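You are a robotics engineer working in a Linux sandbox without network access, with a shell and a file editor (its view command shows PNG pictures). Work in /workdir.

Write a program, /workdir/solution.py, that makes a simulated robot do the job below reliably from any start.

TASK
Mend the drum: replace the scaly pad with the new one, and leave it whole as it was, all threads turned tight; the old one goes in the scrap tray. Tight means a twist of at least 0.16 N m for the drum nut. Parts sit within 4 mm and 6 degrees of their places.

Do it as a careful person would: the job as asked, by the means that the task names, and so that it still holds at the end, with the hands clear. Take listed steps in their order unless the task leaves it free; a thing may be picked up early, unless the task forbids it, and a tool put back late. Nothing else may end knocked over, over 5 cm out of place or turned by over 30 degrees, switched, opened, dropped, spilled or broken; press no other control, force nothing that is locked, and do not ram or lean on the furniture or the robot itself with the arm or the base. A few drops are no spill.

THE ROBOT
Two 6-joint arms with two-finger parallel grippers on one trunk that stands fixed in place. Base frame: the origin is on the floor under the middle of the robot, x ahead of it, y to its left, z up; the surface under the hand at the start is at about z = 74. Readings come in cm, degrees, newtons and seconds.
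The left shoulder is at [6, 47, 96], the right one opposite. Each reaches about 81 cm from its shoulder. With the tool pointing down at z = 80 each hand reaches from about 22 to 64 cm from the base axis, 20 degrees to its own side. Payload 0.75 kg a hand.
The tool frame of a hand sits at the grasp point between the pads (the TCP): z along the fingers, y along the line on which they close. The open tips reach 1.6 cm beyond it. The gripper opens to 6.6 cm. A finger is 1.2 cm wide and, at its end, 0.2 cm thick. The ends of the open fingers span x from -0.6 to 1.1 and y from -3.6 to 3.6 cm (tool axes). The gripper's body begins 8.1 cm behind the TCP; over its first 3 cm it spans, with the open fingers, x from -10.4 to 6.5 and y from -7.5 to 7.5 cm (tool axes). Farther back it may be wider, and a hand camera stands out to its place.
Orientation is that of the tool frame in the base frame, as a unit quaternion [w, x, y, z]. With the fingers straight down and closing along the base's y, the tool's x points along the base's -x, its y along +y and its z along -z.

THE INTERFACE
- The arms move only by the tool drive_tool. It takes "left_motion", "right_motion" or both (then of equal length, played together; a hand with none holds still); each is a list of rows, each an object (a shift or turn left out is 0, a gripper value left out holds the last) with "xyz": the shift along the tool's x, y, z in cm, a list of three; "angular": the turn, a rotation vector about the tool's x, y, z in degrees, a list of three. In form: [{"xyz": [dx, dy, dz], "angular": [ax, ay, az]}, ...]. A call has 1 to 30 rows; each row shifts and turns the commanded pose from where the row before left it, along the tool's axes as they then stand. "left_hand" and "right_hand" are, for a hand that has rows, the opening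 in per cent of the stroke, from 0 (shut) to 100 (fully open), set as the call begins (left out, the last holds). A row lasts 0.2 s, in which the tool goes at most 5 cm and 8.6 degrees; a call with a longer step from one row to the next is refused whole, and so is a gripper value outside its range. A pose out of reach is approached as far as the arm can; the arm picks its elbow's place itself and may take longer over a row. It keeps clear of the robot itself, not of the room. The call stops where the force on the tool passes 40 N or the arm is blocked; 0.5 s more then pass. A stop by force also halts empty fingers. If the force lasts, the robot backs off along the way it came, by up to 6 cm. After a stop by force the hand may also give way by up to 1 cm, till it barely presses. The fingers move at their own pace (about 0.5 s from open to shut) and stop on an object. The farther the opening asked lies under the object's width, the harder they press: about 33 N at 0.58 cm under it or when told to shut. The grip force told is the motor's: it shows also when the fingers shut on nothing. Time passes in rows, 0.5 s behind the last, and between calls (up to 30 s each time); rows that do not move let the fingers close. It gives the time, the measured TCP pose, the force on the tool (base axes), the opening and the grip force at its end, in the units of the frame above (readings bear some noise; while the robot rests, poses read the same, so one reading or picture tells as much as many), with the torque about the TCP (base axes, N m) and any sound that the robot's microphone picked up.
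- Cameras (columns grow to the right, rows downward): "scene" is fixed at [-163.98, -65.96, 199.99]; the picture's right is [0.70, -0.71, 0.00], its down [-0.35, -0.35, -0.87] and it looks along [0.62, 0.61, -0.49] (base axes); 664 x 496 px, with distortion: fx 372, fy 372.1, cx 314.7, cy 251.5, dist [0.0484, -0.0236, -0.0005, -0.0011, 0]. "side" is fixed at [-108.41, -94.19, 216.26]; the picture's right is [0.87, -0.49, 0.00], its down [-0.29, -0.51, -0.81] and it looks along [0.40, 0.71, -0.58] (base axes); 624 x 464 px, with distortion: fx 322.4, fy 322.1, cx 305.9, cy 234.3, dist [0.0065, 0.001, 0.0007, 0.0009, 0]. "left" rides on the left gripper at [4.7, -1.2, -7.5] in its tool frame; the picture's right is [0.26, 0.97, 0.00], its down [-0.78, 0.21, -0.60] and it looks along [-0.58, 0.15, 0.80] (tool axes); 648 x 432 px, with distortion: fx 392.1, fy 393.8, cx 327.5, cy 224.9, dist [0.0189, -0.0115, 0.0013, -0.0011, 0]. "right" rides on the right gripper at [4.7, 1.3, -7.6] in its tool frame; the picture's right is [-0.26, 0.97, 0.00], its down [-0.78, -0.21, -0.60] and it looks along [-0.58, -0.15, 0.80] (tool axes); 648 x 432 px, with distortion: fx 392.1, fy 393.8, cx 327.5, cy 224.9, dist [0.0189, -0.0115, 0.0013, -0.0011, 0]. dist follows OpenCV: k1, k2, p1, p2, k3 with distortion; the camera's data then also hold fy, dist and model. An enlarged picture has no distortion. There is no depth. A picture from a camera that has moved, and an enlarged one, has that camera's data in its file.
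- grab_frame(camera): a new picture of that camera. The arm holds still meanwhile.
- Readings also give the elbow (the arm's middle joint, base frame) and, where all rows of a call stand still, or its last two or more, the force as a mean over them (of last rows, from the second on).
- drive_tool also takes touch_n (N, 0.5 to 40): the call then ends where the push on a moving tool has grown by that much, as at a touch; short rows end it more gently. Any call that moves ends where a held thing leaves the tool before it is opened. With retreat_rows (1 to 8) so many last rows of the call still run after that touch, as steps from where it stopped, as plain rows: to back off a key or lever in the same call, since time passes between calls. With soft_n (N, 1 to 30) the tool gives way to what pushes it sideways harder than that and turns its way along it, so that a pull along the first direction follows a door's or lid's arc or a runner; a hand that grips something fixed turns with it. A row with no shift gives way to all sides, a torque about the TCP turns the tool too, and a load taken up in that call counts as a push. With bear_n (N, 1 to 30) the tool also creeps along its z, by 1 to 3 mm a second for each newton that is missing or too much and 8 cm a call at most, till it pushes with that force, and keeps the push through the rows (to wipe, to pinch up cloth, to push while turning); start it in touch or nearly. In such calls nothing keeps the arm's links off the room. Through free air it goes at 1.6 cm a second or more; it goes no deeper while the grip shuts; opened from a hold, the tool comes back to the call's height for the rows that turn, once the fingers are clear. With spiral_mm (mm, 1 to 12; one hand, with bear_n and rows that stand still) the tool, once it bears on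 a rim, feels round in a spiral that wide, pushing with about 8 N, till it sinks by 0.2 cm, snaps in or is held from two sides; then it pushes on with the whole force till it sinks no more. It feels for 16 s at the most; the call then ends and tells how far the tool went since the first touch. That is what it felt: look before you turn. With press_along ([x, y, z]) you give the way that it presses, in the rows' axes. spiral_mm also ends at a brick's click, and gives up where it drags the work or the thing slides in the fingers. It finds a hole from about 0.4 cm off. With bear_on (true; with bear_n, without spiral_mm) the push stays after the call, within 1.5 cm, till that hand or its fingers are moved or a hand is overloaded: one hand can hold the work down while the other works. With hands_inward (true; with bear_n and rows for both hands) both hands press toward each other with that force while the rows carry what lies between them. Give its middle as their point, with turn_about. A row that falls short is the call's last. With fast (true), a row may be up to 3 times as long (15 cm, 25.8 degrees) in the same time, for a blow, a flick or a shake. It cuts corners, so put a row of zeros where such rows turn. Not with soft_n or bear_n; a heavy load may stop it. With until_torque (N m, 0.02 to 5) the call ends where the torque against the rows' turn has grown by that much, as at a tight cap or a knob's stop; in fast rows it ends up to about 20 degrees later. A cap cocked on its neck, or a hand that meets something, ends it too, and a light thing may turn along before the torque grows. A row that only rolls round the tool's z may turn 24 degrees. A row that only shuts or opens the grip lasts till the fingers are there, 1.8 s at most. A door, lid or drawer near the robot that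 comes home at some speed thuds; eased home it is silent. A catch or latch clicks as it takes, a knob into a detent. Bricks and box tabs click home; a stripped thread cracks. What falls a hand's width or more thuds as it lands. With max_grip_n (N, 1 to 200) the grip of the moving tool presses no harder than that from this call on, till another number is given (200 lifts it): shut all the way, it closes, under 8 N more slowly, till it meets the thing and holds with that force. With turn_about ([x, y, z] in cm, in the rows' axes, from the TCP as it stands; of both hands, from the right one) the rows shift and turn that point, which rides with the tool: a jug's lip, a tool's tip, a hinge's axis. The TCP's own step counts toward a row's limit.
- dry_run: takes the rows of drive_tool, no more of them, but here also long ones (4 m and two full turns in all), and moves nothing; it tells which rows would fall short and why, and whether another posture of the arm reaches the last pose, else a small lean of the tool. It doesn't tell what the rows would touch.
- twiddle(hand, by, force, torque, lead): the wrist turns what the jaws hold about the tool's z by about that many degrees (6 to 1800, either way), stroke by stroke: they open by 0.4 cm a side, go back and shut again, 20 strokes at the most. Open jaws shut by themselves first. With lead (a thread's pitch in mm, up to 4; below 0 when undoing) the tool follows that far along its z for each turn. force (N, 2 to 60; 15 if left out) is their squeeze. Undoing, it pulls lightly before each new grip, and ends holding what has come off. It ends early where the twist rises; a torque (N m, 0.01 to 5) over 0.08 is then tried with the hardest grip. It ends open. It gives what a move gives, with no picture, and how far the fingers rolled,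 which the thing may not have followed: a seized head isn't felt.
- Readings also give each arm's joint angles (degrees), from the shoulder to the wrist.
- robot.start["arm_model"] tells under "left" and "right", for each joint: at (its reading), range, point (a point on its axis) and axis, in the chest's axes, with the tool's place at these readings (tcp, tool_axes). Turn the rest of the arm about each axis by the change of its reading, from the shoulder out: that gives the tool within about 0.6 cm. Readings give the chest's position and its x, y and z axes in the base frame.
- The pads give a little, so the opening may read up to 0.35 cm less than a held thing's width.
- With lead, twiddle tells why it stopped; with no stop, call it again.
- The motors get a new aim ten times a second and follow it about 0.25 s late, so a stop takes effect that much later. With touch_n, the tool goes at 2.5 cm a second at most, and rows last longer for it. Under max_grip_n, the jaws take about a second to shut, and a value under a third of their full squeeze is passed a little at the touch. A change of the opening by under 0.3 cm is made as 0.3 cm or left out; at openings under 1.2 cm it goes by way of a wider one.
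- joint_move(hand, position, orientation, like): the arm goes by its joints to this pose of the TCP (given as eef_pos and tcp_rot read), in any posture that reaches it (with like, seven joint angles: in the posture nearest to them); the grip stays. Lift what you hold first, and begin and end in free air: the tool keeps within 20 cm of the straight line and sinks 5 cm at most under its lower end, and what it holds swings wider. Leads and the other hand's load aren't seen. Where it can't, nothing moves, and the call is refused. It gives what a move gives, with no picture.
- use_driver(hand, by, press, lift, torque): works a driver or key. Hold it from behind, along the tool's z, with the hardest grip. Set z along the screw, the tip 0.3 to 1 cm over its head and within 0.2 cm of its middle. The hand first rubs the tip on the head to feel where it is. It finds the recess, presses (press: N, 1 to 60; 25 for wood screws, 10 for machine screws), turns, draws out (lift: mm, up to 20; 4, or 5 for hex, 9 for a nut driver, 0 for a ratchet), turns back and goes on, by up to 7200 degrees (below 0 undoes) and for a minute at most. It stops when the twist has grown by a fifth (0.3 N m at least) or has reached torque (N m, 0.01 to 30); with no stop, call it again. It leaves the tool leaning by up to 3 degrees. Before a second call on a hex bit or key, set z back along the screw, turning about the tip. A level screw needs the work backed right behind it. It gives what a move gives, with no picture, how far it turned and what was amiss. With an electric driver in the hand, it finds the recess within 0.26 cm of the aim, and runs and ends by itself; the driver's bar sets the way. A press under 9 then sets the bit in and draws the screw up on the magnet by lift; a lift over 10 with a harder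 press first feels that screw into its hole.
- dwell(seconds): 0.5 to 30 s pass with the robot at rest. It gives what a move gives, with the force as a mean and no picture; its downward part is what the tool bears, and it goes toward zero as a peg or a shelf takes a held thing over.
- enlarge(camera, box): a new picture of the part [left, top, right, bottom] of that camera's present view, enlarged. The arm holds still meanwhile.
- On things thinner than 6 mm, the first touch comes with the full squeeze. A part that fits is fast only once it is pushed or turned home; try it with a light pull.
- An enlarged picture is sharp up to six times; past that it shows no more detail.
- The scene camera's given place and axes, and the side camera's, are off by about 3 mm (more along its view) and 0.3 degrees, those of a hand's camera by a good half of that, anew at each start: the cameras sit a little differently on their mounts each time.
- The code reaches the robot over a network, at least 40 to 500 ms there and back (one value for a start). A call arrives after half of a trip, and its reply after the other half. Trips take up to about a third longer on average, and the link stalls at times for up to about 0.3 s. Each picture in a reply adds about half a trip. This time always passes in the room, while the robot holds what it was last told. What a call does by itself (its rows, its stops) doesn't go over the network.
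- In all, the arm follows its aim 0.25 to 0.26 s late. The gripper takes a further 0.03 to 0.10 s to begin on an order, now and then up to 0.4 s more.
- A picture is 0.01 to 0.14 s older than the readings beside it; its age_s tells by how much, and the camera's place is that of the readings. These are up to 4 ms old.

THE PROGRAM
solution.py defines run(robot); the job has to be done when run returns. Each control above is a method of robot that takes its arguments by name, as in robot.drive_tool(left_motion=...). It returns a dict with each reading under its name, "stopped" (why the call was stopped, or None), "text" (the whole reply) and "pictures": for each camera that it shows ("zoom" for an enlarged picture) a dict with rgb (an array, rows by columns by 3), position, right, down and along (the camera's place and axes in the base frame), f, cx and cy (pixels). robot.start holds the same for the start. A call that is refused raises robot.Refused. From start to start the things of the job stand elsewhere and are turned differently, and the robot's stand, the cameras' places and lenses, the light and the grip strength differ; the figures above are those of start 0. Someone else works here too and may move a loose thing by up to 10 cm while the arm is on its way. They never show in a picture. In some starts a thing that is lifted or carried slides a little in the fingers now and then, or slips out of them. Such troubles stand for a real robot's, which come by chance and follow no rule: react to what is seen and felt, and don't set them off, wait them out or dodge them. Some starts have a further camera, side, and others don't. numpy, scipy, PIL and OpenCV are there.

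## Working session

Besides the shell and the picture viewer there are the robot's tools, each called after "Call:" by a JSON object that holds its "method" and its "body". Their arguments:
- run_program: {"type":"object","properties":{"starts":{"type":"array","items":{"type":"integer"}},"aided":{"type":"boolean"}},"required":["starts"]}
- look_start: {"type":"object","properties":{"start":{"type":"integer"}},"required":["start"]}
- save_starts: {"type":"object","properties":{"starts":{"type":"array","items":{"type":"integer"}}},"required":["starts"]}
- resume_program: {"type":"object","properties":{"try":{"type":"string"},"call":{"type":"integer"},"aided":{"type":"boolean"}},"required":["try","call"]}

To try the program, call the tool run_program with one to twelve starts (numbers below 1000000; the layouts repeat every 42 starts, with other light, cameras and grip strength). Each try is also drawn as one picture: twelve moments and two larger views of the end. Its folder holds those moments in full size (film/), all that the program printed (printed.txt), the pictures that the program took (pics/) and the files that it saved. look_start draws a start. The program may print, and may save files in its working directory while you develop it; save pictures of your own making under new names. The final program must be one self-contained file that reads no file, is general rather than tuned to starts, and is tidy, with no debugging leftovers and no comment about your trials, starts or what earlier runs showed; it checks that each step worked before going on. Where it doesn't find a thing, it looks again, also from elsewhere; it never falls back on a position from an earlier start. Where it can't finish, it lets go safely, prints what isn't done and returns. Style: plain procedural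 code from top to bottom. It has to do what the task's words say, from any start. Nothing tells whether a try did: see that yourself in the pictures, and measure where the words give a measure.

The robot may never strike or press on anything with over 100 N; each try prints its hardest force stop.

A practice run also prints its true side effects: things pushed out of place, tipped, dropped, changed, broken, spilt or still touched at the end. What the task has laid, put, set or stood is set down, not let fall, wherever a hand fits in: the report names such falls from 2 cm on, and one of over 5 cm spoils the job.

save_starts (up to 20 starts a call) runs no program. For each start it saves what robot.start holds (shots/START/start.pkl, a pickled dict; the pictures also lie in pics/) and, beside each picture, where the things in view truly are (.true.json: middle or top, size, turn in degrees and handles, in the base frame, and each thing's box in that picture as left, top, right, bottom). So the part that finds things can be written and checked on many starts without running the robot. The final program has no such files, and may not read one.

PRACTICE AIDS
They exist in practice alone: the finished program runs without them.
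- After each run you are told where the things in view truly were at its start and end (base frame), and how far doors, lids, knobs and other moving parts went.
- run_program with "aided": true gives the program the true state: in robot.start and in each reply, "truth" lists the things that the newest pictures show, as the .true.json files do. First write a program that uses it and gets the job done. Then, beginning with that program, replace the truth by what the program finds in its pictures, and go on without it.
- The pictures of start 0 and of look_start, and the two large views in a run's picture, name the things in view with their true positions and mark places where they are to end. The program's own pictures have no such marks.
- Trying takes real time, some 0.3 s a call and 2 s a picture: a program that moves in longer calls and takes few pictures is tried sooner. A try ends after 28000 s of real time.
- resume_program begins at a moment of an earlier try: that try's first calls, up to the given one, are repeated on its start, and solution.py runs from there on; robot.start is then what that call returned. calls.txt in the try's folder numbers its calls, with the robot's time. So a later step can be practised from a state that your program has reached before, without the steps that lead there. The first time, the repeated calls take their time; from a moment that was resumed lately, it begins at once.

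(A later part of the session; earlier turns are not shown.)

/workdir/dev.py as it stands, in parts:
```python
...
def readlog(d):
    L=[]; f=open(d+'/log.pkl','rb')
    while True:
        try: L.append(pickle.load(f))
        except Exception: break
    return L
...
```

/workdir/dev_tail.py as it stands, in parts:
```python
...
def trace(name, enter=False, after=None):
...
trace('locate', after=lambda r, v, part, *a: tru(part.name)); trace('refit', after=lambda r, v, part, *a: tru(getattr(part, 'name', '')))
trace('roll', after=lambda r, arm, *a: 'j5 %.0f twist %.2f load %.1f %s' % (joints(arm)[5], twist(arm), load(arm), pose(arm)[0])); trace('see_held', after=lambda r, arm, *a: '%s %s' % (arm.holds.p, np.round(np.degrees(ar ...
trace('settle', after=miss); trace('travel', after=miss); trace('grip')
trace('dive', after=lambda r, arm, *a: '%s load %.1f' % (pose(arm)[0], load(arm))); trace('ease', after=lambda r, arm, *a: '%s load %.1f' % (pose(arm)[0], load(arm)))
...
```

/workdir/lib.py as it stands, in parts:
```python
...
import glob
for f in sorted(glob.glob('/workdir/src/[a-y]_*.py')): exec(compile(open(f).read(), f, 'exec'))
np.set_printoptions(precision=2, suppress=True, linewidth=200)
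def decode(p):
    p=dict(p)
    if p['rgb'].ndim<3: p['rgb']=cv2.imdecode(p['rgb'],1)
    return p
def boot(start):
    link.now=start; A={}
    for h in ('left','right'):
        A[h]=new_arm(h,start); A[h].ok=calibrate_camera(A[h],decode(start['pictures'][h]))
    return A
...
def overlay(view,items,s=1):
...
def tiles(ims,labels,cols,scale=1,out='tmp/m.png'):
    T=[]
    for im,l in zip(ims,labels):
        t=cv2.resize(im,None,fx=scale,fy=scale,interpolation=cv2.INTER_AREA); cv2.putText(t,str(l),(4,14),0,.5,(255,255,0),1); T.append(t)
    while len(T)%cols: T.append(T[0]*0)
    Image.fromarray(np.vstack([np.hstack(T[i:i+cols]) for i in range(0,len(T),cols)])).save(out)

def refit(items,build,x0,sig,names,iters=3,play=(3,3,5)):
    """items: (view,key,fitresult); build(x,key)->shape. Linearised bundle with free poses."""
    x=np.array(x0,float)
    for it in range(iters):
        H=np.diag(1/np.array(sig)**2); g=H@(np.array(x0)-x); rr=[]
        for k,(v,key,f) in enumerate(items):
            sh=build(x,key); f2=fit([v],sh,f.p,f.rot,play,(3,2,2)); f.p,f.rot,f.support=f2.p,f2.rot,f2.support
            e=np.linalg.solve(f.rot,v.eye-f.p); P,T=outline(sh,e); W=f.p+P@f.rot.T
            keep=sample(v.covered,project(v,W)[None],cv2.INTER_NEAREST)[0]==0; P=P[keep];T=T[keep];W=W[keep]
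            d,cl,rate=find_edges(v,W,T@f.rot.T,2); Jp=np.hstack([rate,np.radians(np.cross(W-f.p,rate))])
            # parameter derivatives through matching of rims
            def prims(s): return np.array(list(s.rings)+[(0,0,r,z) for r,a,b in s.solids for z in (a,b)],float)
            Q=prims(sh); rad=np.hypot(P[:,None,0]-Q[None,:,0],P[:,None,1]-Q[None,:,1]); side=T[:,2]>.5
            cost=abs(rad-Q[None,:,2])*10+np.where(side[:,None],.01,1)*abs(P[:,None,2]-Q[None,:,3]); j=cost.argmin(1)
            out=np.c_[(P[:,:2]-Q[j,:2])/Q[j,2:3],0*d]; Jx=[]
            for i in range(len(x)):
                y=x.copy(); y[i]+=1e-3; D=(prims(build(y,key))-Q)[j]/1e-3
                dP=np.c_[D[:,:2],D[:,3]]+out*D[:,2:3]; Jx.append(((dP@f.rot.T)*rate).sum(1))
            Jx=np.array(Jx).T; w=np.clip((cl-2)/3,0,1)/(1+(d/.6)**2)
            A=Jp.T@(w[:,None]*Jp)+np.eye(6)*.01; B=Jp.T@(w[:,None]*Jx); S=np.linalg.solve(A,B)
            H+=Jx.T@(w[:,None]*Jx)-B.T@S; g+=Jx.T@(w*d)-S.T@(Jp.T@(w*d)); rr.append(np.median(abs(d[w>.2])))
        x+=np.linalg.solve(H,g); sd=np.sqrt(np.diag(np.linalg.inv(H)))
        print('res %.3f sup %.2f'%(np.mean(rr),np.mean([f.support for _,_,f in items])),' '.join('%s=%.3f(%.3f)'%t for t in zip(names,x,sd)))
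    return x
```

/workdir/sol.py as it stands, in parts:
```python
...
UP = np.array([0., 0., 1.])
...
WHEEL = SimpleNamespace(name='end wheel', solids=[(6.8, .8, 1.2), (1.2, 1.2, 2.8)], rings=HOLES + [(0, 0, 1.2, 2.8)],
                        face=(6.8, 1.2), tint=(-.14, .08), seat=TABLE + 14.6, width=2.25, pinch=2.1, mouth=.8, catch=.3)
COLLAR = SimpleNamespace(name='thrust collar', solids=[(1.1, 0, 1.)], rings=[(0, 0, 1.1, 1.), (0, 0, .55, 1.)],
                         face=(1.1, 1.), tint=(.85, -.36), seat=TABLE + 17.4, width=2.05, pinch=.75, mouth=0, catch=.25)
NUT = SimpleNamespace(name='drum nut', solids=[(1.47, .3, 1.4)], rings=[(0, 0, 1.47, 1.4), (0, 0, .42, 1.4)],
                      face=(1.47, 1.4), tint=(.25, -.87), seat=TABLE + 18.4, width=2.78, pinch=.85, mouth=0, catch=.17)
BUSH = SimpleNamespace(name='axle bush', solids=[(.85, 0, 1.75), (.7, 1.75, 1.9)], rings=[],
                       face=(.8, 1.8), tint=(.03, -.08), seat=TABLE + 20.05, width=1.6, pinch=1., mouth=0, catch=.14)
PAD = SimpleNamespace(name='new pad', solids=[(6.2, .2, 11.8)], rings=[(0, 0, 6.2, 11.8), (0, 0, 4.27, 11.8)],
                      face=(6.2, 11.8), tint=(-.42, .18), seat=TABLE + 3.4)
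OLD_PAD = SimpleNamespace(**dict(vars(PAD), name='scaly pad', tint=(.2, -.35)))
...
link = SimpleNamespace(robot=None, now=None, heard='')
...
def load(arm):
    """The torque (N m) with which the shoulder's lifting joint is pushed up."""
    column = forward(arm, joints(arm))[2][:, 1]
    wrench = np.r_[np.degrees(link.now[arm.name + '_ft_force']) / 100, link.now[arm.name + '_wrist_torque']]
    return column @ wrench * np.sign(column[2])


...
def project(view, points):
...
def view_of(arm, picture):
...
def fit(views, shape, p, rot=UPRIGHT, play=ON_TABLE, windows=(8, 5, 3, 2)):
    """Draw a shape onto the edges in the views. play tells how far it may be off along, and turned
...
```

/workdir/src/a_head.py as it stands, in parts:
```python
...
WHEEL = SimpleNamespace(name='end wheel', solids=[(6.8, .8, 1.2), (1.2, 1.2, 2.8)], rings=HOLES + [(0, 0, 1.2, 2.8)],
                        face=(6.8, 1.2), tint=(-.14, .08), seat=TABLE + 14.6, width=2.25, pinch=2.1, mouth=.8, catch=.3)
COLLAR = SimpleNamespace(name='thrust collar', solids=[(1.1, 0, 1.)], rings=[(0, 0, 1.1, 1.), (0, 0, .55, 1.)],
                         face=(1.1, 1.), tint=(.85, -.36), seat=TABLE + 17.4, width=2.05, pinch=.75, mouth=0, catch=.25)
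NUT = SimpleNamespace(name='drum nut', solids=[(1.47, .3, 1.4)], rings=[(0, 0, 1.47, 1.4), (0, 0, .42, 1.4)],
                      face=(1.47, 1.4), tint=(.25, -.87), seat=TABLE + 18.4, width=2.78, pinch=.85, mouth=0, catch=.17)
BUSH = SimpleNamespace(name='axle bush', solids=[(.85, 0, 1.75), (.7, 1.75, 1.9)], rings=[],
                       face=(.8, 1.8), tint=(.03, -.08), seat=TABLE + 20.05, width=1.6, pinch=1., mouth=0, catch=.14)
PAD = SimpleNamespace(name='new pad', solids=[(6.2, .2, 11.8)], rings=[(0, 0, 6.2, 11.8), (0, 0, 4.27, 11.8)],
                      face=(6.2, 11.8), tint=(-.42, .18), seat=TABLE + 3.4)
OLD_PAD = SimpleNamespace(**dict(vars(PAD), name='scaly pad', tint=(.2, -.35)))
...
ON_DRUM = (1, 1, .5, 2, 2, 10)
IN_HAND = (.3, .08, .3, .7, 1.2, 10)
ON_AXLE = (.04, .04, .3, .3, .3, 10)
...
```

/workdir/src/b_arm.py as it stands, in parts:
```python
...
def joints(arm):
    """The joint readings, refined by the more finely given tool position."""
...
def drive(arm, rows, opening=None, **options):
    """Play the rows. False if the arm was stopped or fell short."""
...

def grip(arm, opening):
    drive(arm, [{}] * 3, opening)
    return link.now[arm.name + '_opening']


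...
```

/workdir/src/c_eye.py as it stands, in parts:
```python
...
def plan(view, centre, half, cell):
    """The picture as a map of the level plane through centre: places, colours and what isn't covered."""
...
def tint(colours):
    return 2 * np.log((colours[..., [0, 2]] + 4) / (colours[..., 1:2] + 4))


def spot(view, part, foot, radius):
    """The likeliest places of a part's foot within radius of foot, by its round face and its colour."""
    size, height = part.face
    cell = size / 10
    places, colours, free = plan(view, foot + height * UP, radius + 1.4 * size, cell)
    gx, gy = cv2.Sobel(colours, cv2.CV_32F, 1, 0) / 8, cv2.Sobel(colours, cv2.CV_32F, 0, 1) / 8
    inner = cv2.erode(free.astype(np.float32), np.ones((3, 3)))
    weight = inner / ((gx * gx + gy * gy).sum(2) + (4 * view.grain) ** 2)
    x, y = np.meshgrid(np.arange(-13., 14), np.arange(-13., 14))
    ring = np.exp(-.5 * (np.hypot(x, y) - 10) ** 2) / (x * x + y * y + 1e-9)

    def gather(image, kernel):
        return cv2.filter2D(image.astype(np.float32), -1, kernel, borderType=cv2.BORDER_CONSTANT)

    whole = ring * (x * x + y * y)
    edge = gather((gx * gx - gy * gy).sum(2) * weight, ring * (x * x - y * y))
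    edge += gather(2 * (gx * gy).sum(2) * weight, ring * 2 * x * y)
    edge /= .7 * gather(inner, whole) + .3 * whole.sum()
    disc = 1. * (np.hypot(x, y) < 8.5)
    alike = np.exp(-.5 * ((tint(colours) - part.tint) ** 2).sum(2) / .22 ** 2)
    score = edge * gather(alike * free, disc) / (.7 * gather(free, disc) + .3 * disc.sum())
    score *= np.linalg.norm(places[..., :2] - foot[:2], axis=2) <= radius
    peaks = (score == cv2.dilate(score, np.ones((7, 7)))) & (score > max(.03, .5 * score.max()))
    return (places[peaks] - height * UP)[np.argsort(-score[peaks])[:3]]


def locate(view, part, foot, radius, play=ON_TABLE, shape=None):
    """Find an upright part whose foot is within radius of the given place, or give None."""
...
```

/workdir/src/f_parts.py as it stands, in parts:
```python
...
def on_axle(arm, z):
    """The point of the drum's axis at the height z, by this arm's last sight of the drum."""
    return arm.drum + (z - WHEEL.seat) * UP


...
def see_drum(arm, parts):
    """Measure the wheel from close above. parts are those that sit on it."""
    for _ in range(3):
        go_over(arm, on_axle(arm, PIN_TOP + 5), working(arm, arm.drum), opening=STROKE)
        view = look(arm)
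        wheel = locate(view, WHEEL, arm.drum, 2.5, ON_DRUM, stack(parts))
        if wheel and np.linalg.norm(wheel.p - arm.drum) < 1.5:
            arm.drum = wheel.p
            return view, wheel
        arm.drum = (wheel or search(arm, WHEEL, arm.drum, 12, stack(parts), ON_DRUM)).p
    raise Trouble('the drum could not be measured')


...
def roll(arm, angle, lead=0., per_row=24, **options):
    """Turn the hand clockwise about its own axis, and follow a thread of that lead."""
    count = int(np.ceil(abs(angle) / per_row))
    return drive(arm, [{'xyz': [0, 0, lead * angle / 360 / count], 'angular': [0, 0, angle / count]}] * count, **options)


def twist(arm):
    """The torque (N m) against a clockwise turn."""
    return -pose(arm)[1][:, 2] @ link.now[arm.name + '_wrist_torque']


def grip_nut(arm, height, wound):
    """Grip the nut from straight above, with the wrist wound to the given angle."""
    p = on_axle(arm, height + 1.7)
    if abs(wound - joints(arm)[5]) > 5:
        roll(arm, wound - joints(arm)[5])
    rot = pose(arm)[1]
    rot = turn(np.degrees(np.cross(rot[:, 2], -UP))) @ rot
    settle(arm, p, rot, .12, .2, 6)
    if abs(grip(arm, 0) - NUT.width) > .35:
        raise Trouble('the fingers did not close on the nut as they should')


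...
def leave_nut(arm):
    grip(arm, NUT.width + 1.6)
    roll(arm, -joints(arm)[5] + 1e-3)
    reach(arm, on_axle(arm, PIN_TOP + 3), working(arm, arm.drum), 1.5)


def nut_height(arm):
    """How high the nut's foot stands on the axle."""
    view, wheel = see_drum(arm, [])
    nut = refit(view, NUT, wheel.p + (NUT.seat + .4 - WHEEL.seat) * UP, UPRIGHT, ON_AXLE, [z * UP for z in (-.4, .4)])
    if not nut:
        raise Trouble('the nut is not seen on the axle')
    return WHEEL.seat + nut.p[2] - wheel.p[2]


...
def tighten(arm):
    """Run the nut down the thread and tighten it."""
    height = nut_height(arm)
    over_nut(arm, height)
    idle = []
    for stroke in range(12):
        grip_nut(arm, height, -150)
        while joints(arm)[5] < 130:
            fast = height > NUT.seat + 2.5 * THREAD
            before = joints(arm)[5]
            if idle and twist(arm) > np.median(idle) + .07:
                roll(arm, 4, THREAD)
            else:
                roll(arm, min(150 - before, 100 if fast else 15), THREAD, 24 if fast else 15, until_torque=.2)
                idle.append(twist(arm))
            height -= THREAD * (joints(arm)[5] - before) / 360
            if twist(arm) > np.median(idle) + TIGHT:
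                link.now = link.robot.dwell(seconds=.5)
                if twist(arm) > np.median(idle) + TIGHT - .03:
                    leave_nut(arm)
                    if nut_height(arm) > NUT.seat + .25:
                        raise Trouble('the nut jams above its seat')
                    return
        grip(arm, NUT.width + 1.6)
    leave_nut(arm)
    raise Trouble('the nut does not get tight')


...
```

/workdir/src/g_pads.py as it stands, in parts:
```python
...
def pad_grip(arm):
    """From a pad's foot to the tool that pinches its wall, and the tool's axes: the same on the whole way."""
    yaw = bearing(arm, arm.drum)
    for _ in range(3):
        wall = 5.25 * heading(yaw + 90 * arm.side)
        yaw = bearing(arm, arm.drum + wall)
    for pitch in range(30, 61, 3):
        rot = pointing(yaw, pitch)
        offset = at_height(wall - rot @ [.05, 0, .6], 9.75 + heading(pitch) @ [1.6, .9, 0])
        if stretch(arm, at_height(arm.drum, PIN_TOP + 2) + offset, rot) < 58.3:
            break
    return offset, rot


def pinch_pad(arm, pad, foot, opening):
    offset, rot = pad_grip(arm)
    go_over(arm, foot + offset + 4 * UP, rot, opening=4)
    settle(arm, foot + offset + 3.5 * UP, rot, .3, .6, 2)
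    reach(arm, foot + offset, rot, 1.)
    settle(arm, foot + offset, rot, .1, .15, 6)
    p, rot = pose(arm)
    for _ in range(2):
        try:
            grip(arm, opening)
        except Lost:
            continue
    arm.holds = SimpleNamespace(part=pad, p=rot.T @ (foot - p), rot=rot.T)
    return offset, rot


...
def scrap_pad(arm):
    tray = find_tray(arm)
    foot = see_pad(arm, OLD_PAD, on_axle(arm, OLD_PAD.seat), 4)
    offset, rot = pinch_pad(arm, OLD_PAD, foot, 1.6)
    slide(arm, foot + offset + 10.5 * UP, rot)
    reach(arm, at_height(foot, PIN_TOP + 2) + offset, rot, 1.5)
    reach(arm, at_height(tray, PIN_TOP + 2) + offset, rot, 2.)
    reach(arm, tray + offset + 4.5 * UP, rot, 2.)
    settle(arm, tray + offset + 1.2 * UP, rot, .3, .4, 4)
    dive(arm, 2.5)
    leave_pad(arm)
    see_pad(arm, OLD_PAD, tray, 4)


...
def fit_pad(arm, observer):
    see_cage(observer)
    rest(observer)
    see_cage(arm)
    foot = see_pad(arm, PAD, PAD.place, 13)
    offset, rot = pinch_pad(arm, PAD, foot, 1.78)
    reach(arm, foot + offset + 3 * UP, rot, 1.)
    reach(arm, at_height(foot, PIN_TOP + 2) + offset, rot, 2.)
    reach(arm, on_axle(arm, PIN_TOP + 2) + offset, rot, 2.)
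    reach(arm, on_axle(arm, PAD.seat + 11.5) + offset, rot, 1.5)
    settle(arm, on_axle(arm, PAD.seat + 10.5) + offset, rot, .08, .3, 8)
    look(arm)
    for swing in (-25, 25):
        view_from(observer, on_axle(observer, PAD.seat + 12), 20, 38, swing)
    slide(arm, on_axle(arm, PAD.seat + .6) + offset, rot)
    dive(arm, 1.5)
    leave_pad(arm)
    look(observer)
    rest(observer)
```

View /workdir/runs/028_start0/film.png

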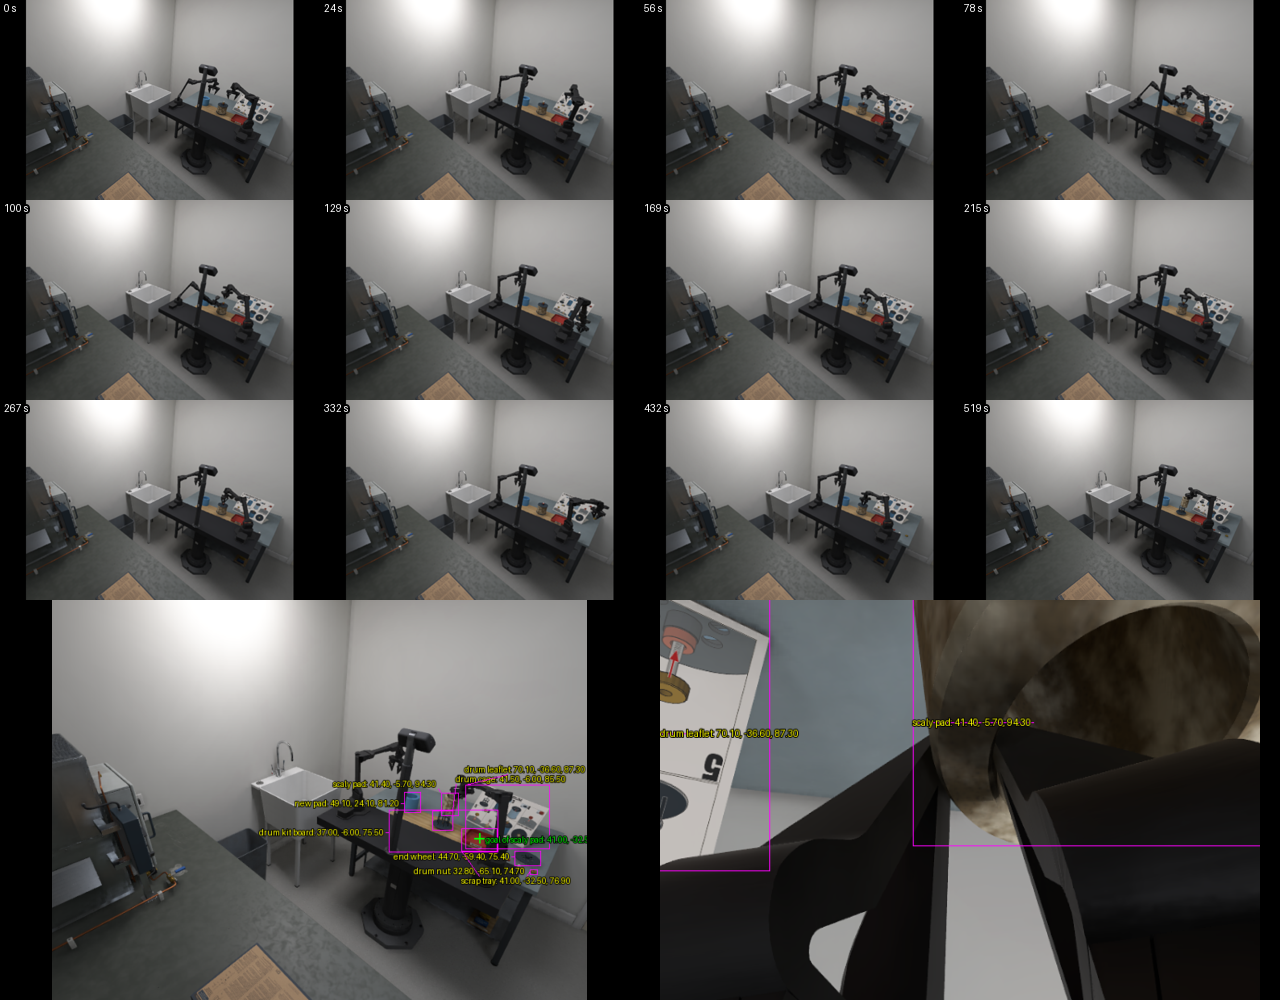

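```bash
cd /workdir; cat >> lib.py <<'E'
PARTS={p.name:p for p in (WHEEL,COLLAR,NUT,BUSH,PAD,OLD_PAD)}
def shots(d,s=None):
    """yields n, arm, view, record, truth for every hand picture of a run"""
    L=readlog(d); st=L[0][3]
    if 'arm_model' not in st or 'left' not in st.get('pictures',{}) or st['clock']>0: st=pickle.load(open('shots/%s/start.pkl'%d.split('start')[1],'rb'))
    A=boot(st); last=L[0][3]
    for n,name,k,r in L:
        if 'left_eef_pos' in r: last=r
        if name=='grab_frame' and k['camera'] in A:
            for h,a in r['arms'].items(): A[h].offset=a['offset']; A[h].drum=a['drum']; A[h].holds=a['holds'] and SimpleNamespace(**dict(a['holds'],part=PARTS[a['holds']['part']]))
            link.now=last; arm=A[k['camera']]
            yield n,arm,view_of(arm,decode(r['pictures'][k['camera']])),r,{t['name']:t for t in r.get('truth',[])}
def crop(view,items,centre,half=70,s=3.5):
    im=overlay(view,items,s); u=(project(view,centre)+.5)*s; h=int(half*s)
    im=np.pad(im,((h,h),(h,h),(0,0))); u=np.clip(u,0,[648*s-1,432*s-1]).astype(int); return im[u[1]:u[1]+2*h,u[0]:u[0]+2*h].copy()
E
sed -i 's/^def refit(items,build/def bundle(items,build/' lib.py
cat > t9.py <<'E'
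from lib import *
ims=[];lab=[]
for d in ('runs/028_start0','runs/028_start3'):
  for n,arm,v,r,T in shots(d):
    if arm.holds and arm.holds.part is not WHEEL and 'lift_off' in r['where']:
        h=arm.holds; f=fit([v],h.part,v.tcp+v.rot@h.p,v.rot@h.rot,(.3,.08,.3,.1,.1,10),(6,4,3,2)); print(n,T[h.part.name],f.p,f.support)
        ims.append(crop(v,[(h.part,f)],f.p+.7*UP,72,2.6)); lab.append(n); ims.append(crop(v,[],f.p+.7*UP,72,2.6)); lab.append(n)
tiles(ims,lab,4,1)
E
python3 t9.py
```

```text
61 {'name': 'axle bush', 'centre': [41.5, -6.0, 100.3], 'size': [1.7, 1.7, 1.9], 'yaw': -90.0, 'tilt': 0, 'foot_top_z': [99.3, 101.3]} [41.45 -5.65 99.28] 0.7058823529411765
179 {'name': 'drum nut', 'centre': [41.4, -5.9, 100.0], 'size': [3.0, 3.0, 1.4], 'yaw': 83.0, 'tilt': 0, 'foot_top_z': [99.3, 100.7]} [41.46 -5.45 99.12] 0.627906976744186
210 {'name': 'thrust collar', 'centre': [41.4, -6.0, 99.7], 'size': [2.2, 2.2, 1.0], 'yaw': -87.0, 'tilt': 0, 'foot_top_z': [99.2, 100.2]} [41.46 -5.51 99.08] 0.9027777777777778
55 {'name': 'axle bush', 'centre': [41.5, 4.1, 100.1], 'size': [1.7, 1.7, 1.9], 'yaw': -90.0, 'tilt': 0, 'foot_top_z': [99.1, 101.0]} [42.06  4.52 99.15] 0.6346153846153846
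```

View /workdir/tmp/m.png

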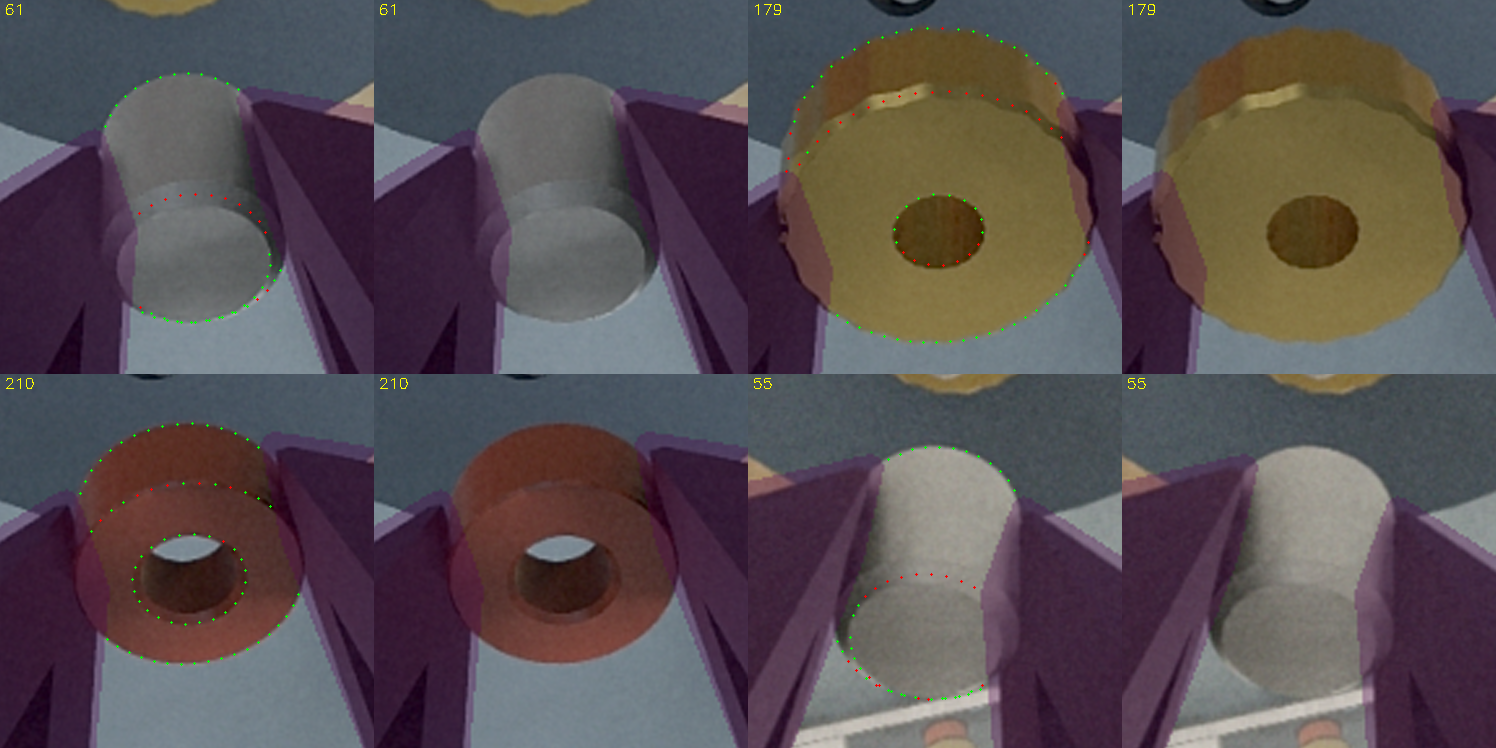

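```bash
cd /workdir; python3 - <<'E'
def sub(f,a,b,n=1):
    s=open('/workdir/src/'+f).read(); assert a in s,(f,a); open('/workdir/src/'+f,'w').write(s.replace(a,b) if n==0 else s.replace(a,b,n))
sub('b_arm.py','''def grip(arm, opening):
    drive(arm, [{}] * 3, opening)''','''def grip(arm, opening, force=200):
    drive(arm, [{}] * 3, opening, max_grip_n=force)''')
sub('f_parts.py','''def twist(arm):''','''def wound(arm):
    """How far the wrist is turned clockwise."""
    return -arm.side * joints(arm)[5]


def twist(arm):''')
sub('f_parts.py','''def grip_nut(arm, height, wound):''','''def grip_nut(arm, height, angle):''')
sub('f_parts.py','''    if abs(wound - joints(arm)[5]) > 5:
        roll(arm, wound - joints(arm)[5])''','''    roll(arm, angle - wound(arm))''')
sub('f_parts.py','count = int(np.ceil(abs(angle) / per_row))','count = int(abs(angle) / per_row) + 1')
sub('f_parts.py','roll(arm, -joints(arm)[5] + 1e-3)','roll(arm, -wound(arm))')
sub('f_parts.py','while joints(arm)[5] < 130','while wound(arm) < 130')
sub('f_parts.py','before = joints(arm)[5]','before = wound(arm)')
sub('f_parts.py','(joints(arm)[5] - before)','(wound(arm) - before)')
sub('f_parts.py','''            arm.drum = wheel.p
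            return view, wheel''','''            arm.drum = wheel.p + 5.5 * (wheel.rot[:, 2] - UP)
            return view, wheel''')
sub('f_parts.py','''                    arm.drum = wheel.p
''','''                    arm.drum = wheel.p + 5.5 * (wheel.rot[:, 2] - UP)
''')
sub('f_parts.py','wheel.p + (NUT.seat + .4 - WHEEL.seat) * UP','on_axle(arm, NUT.seat + .4)')
sub('a_head.py','IN_HAND = (.3, .08, .3, .7, 1.2, 10)','IN_HAND = (.3, .08, .2, .15, .15, 10)')
sub('g_pads.py','9.75 + heading','10.2 + heading')
sub('g_pads.py','def pinch_pad(arm, pad, foot, opening):','def pinch_pad(arm, pad, foot, force):')
sub('g_pads.py','''    for _ in range(2):
        try:
            grip(arm, opening)
        except Lost:
            continue
''','''    grip(arm, 0, force)
''')
sub('g_pads.py','OLD_PAD, foot, 1.6)','OLD_PAD, foot, 10)')
sub('g_pads.py','PAD, foot, 1.78)','PAD, foot, 2.5)')
sub('c_eye.py','''    disc = 1. * (np.hypot(x, y) < 8.5)
''','''    disc = 1. * (np.hypot(x, y) < 9.3) * (np.hypot(x, y) >= 10 * part.bore / size)
''')
sub('a_head.py','face=(6.8, 1.2),','face=(6.8, 1.2), bore=3.5,')
sub('a_head.py','face=(1.1, 1.),','face=(1.1, 1.), bore=.5,')
sub('a_head.py','face=(1.47, 1.4),','face=(1.47, 1.4), bore=.45,')
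sub('a_head.py','face=(.8, 1.8),','face=(.8, 1.8), bore=0,')
sub('a_head.py','face=(6.2, 11.8),','face=(6.2, 11.8), bore=4.4,')
s=open('/workdir/dev_tail.py').read().replace('joints(arm)[5], twist','wound(arm), twist').replace("trace('grip')","trace('grip', after=lambda r, arm, *a: link.now[arm.name + '_grip_force'])"); open('/workdir/dev_tail.py','w').write(s)
E
cat > t9.py <<'E'
from lib import *
for n,arm,v,r,T in shots('runs/028_start0'):
    if n>272:
        f=locate(v,OLD_PAD,np.array([41.36,-5.6,77.38]),4,ON_DRUM); print(n,f and (f.p,f.support))
        pl,col,free=plan(v,np.array([41.36,-5.6,89.3]),7,.3); rr=np.hypot(pl[...,0]-41.36,pl[...,1]+5.6); print(np.median(tint(col)[(rr>4.5)&(rr<6)],0),tint(col)[(rr>4.5)&(rr<6)].std(0))
E
python3 t9.py; ./mk.sh
```

```text
273 None
[ 0.04 -0.13] [0.04 0.05]
275 (array([41.32, -5.65, 77.33]), np.float64(0.8938547486033519))
[ 0.04 -0.14] [0.04 0.05]
277 None
[ 0.04 -0.13] [0.04 0.05]
279 None
[ 0.04 -0.13] [0.04 0.06]
281 (array([41.4 , -5.49, 77.38]), np.float64(0.8793103448275862))
[ 0.04 -0.13] [0.04 0.05]
```

Call:
{"method": "run_program", "body": {"starts": [0,3], "aided": true}}

```text
start 0: the program ran to its end; ended at 673 s after 384 calls; force stops 0; side effects: none; picture: runs/029_start0/film.png
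truly, at the start (base frame, cm): new pad middle [49.1, 24.1, 81.2], turned -151.0 degrees; end wheel middle [41.5, -6.0, 90.0], turned -90.0 degrees; scaly pad middle [41.5, -6.0, 83.4], turned -90.0 degrees; scrap top [41.0, -32.5, 75.6], turned -90.0 degrees; drum cage middle [41.5, -6.0, 85.5], turned -90.0 degrees; drum kit board middle [37.0, -6.0, 75.5], turned -90.0 degrees; scrap tray middle [41.0, -32.5, 76.9], turned -90.0 degrees
truly, at the end (base frame, cm): new pad middle [41.3, -6.0, 83.4], turned -150.0 degrees; end wheel middle [46.7, -53.6, 75.4], turned -158.0 degrees; drum nut middle [32.4, -64.8, 74.7], turned 2.0 degrees; scaly pad middle [41.0, -32.6, 81.6], turned -88.0 degrees; scrap tray middle [41.0, -32.5, 76.9], turned -90.0 degrees; drum leaflet middle [70.1, -36.6, 87.3], turned -104.0 degrees
Not done: the fingers did not close on the end wheel as they should
calls 384 clock 672.7 cpu 10

start 3: the program ran to its end; ended at 1030 s after 601 calls; force stops 0; side effects: none; picture: runs/029_start3/film.png
truly, at the start (base frame, cm): new pad middle [41.5, 21.0, 81.2], turned -139.0 degrees; end wheel middle [41.5, 4.0, 90.0], turned -90.0 degrees; thrust collar middle [41.5, 4.0, 91.9], turned -90.0 degrees; drum nut middle [41.5, 4.0, 93.1], turned -90.0 degrees; axle bush middle [41.5, 4.0, 95.0], turned -90.0 degrees; scaly pad middle [41.5, 4.0, 83.4], turned -90.0 degrees; scrap top [41.0, -22.5, 75.6], turned -90.0 degrees; drum cage middle [41.5, 4.0, 85.5], turned -90.0 degrees; drum kit board middle [37.0, 4.0, 75.5], turned -90.0 degrees; scrap tray middle [41.0, -22.5, 76.9], turned -90.0 degrees
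truly, at the end (base frame, cm): new pad middle [41.6, 3.9, 83.4], turned -141.0 degrees; end wheel middle [41.5, 4.0, 90.0], turned -87.0 degrees; thrust collar middle [41.5, 3.9, 91.9], turned -86.0 degrees; drum nut middle [41.5, 4.0, 93.1], turned 143.0 degrees; axle bush middle [41.5, 4.0, 95.0], turned -92.0 degrees; scaly pad middle [41.4, -22.6, 81.6], turned -86.0 degrees; scrap top [41.0, -22.5, 75.6], turned -90.0 degrees; scrap tray middle [41.0, -22.5, 76.9], turned -90.0 degrees; drum cage middle [41.5, 4.0, 85.5], turned -93.0 degrees
calls 601 clock 1029.3 cpu 12
```

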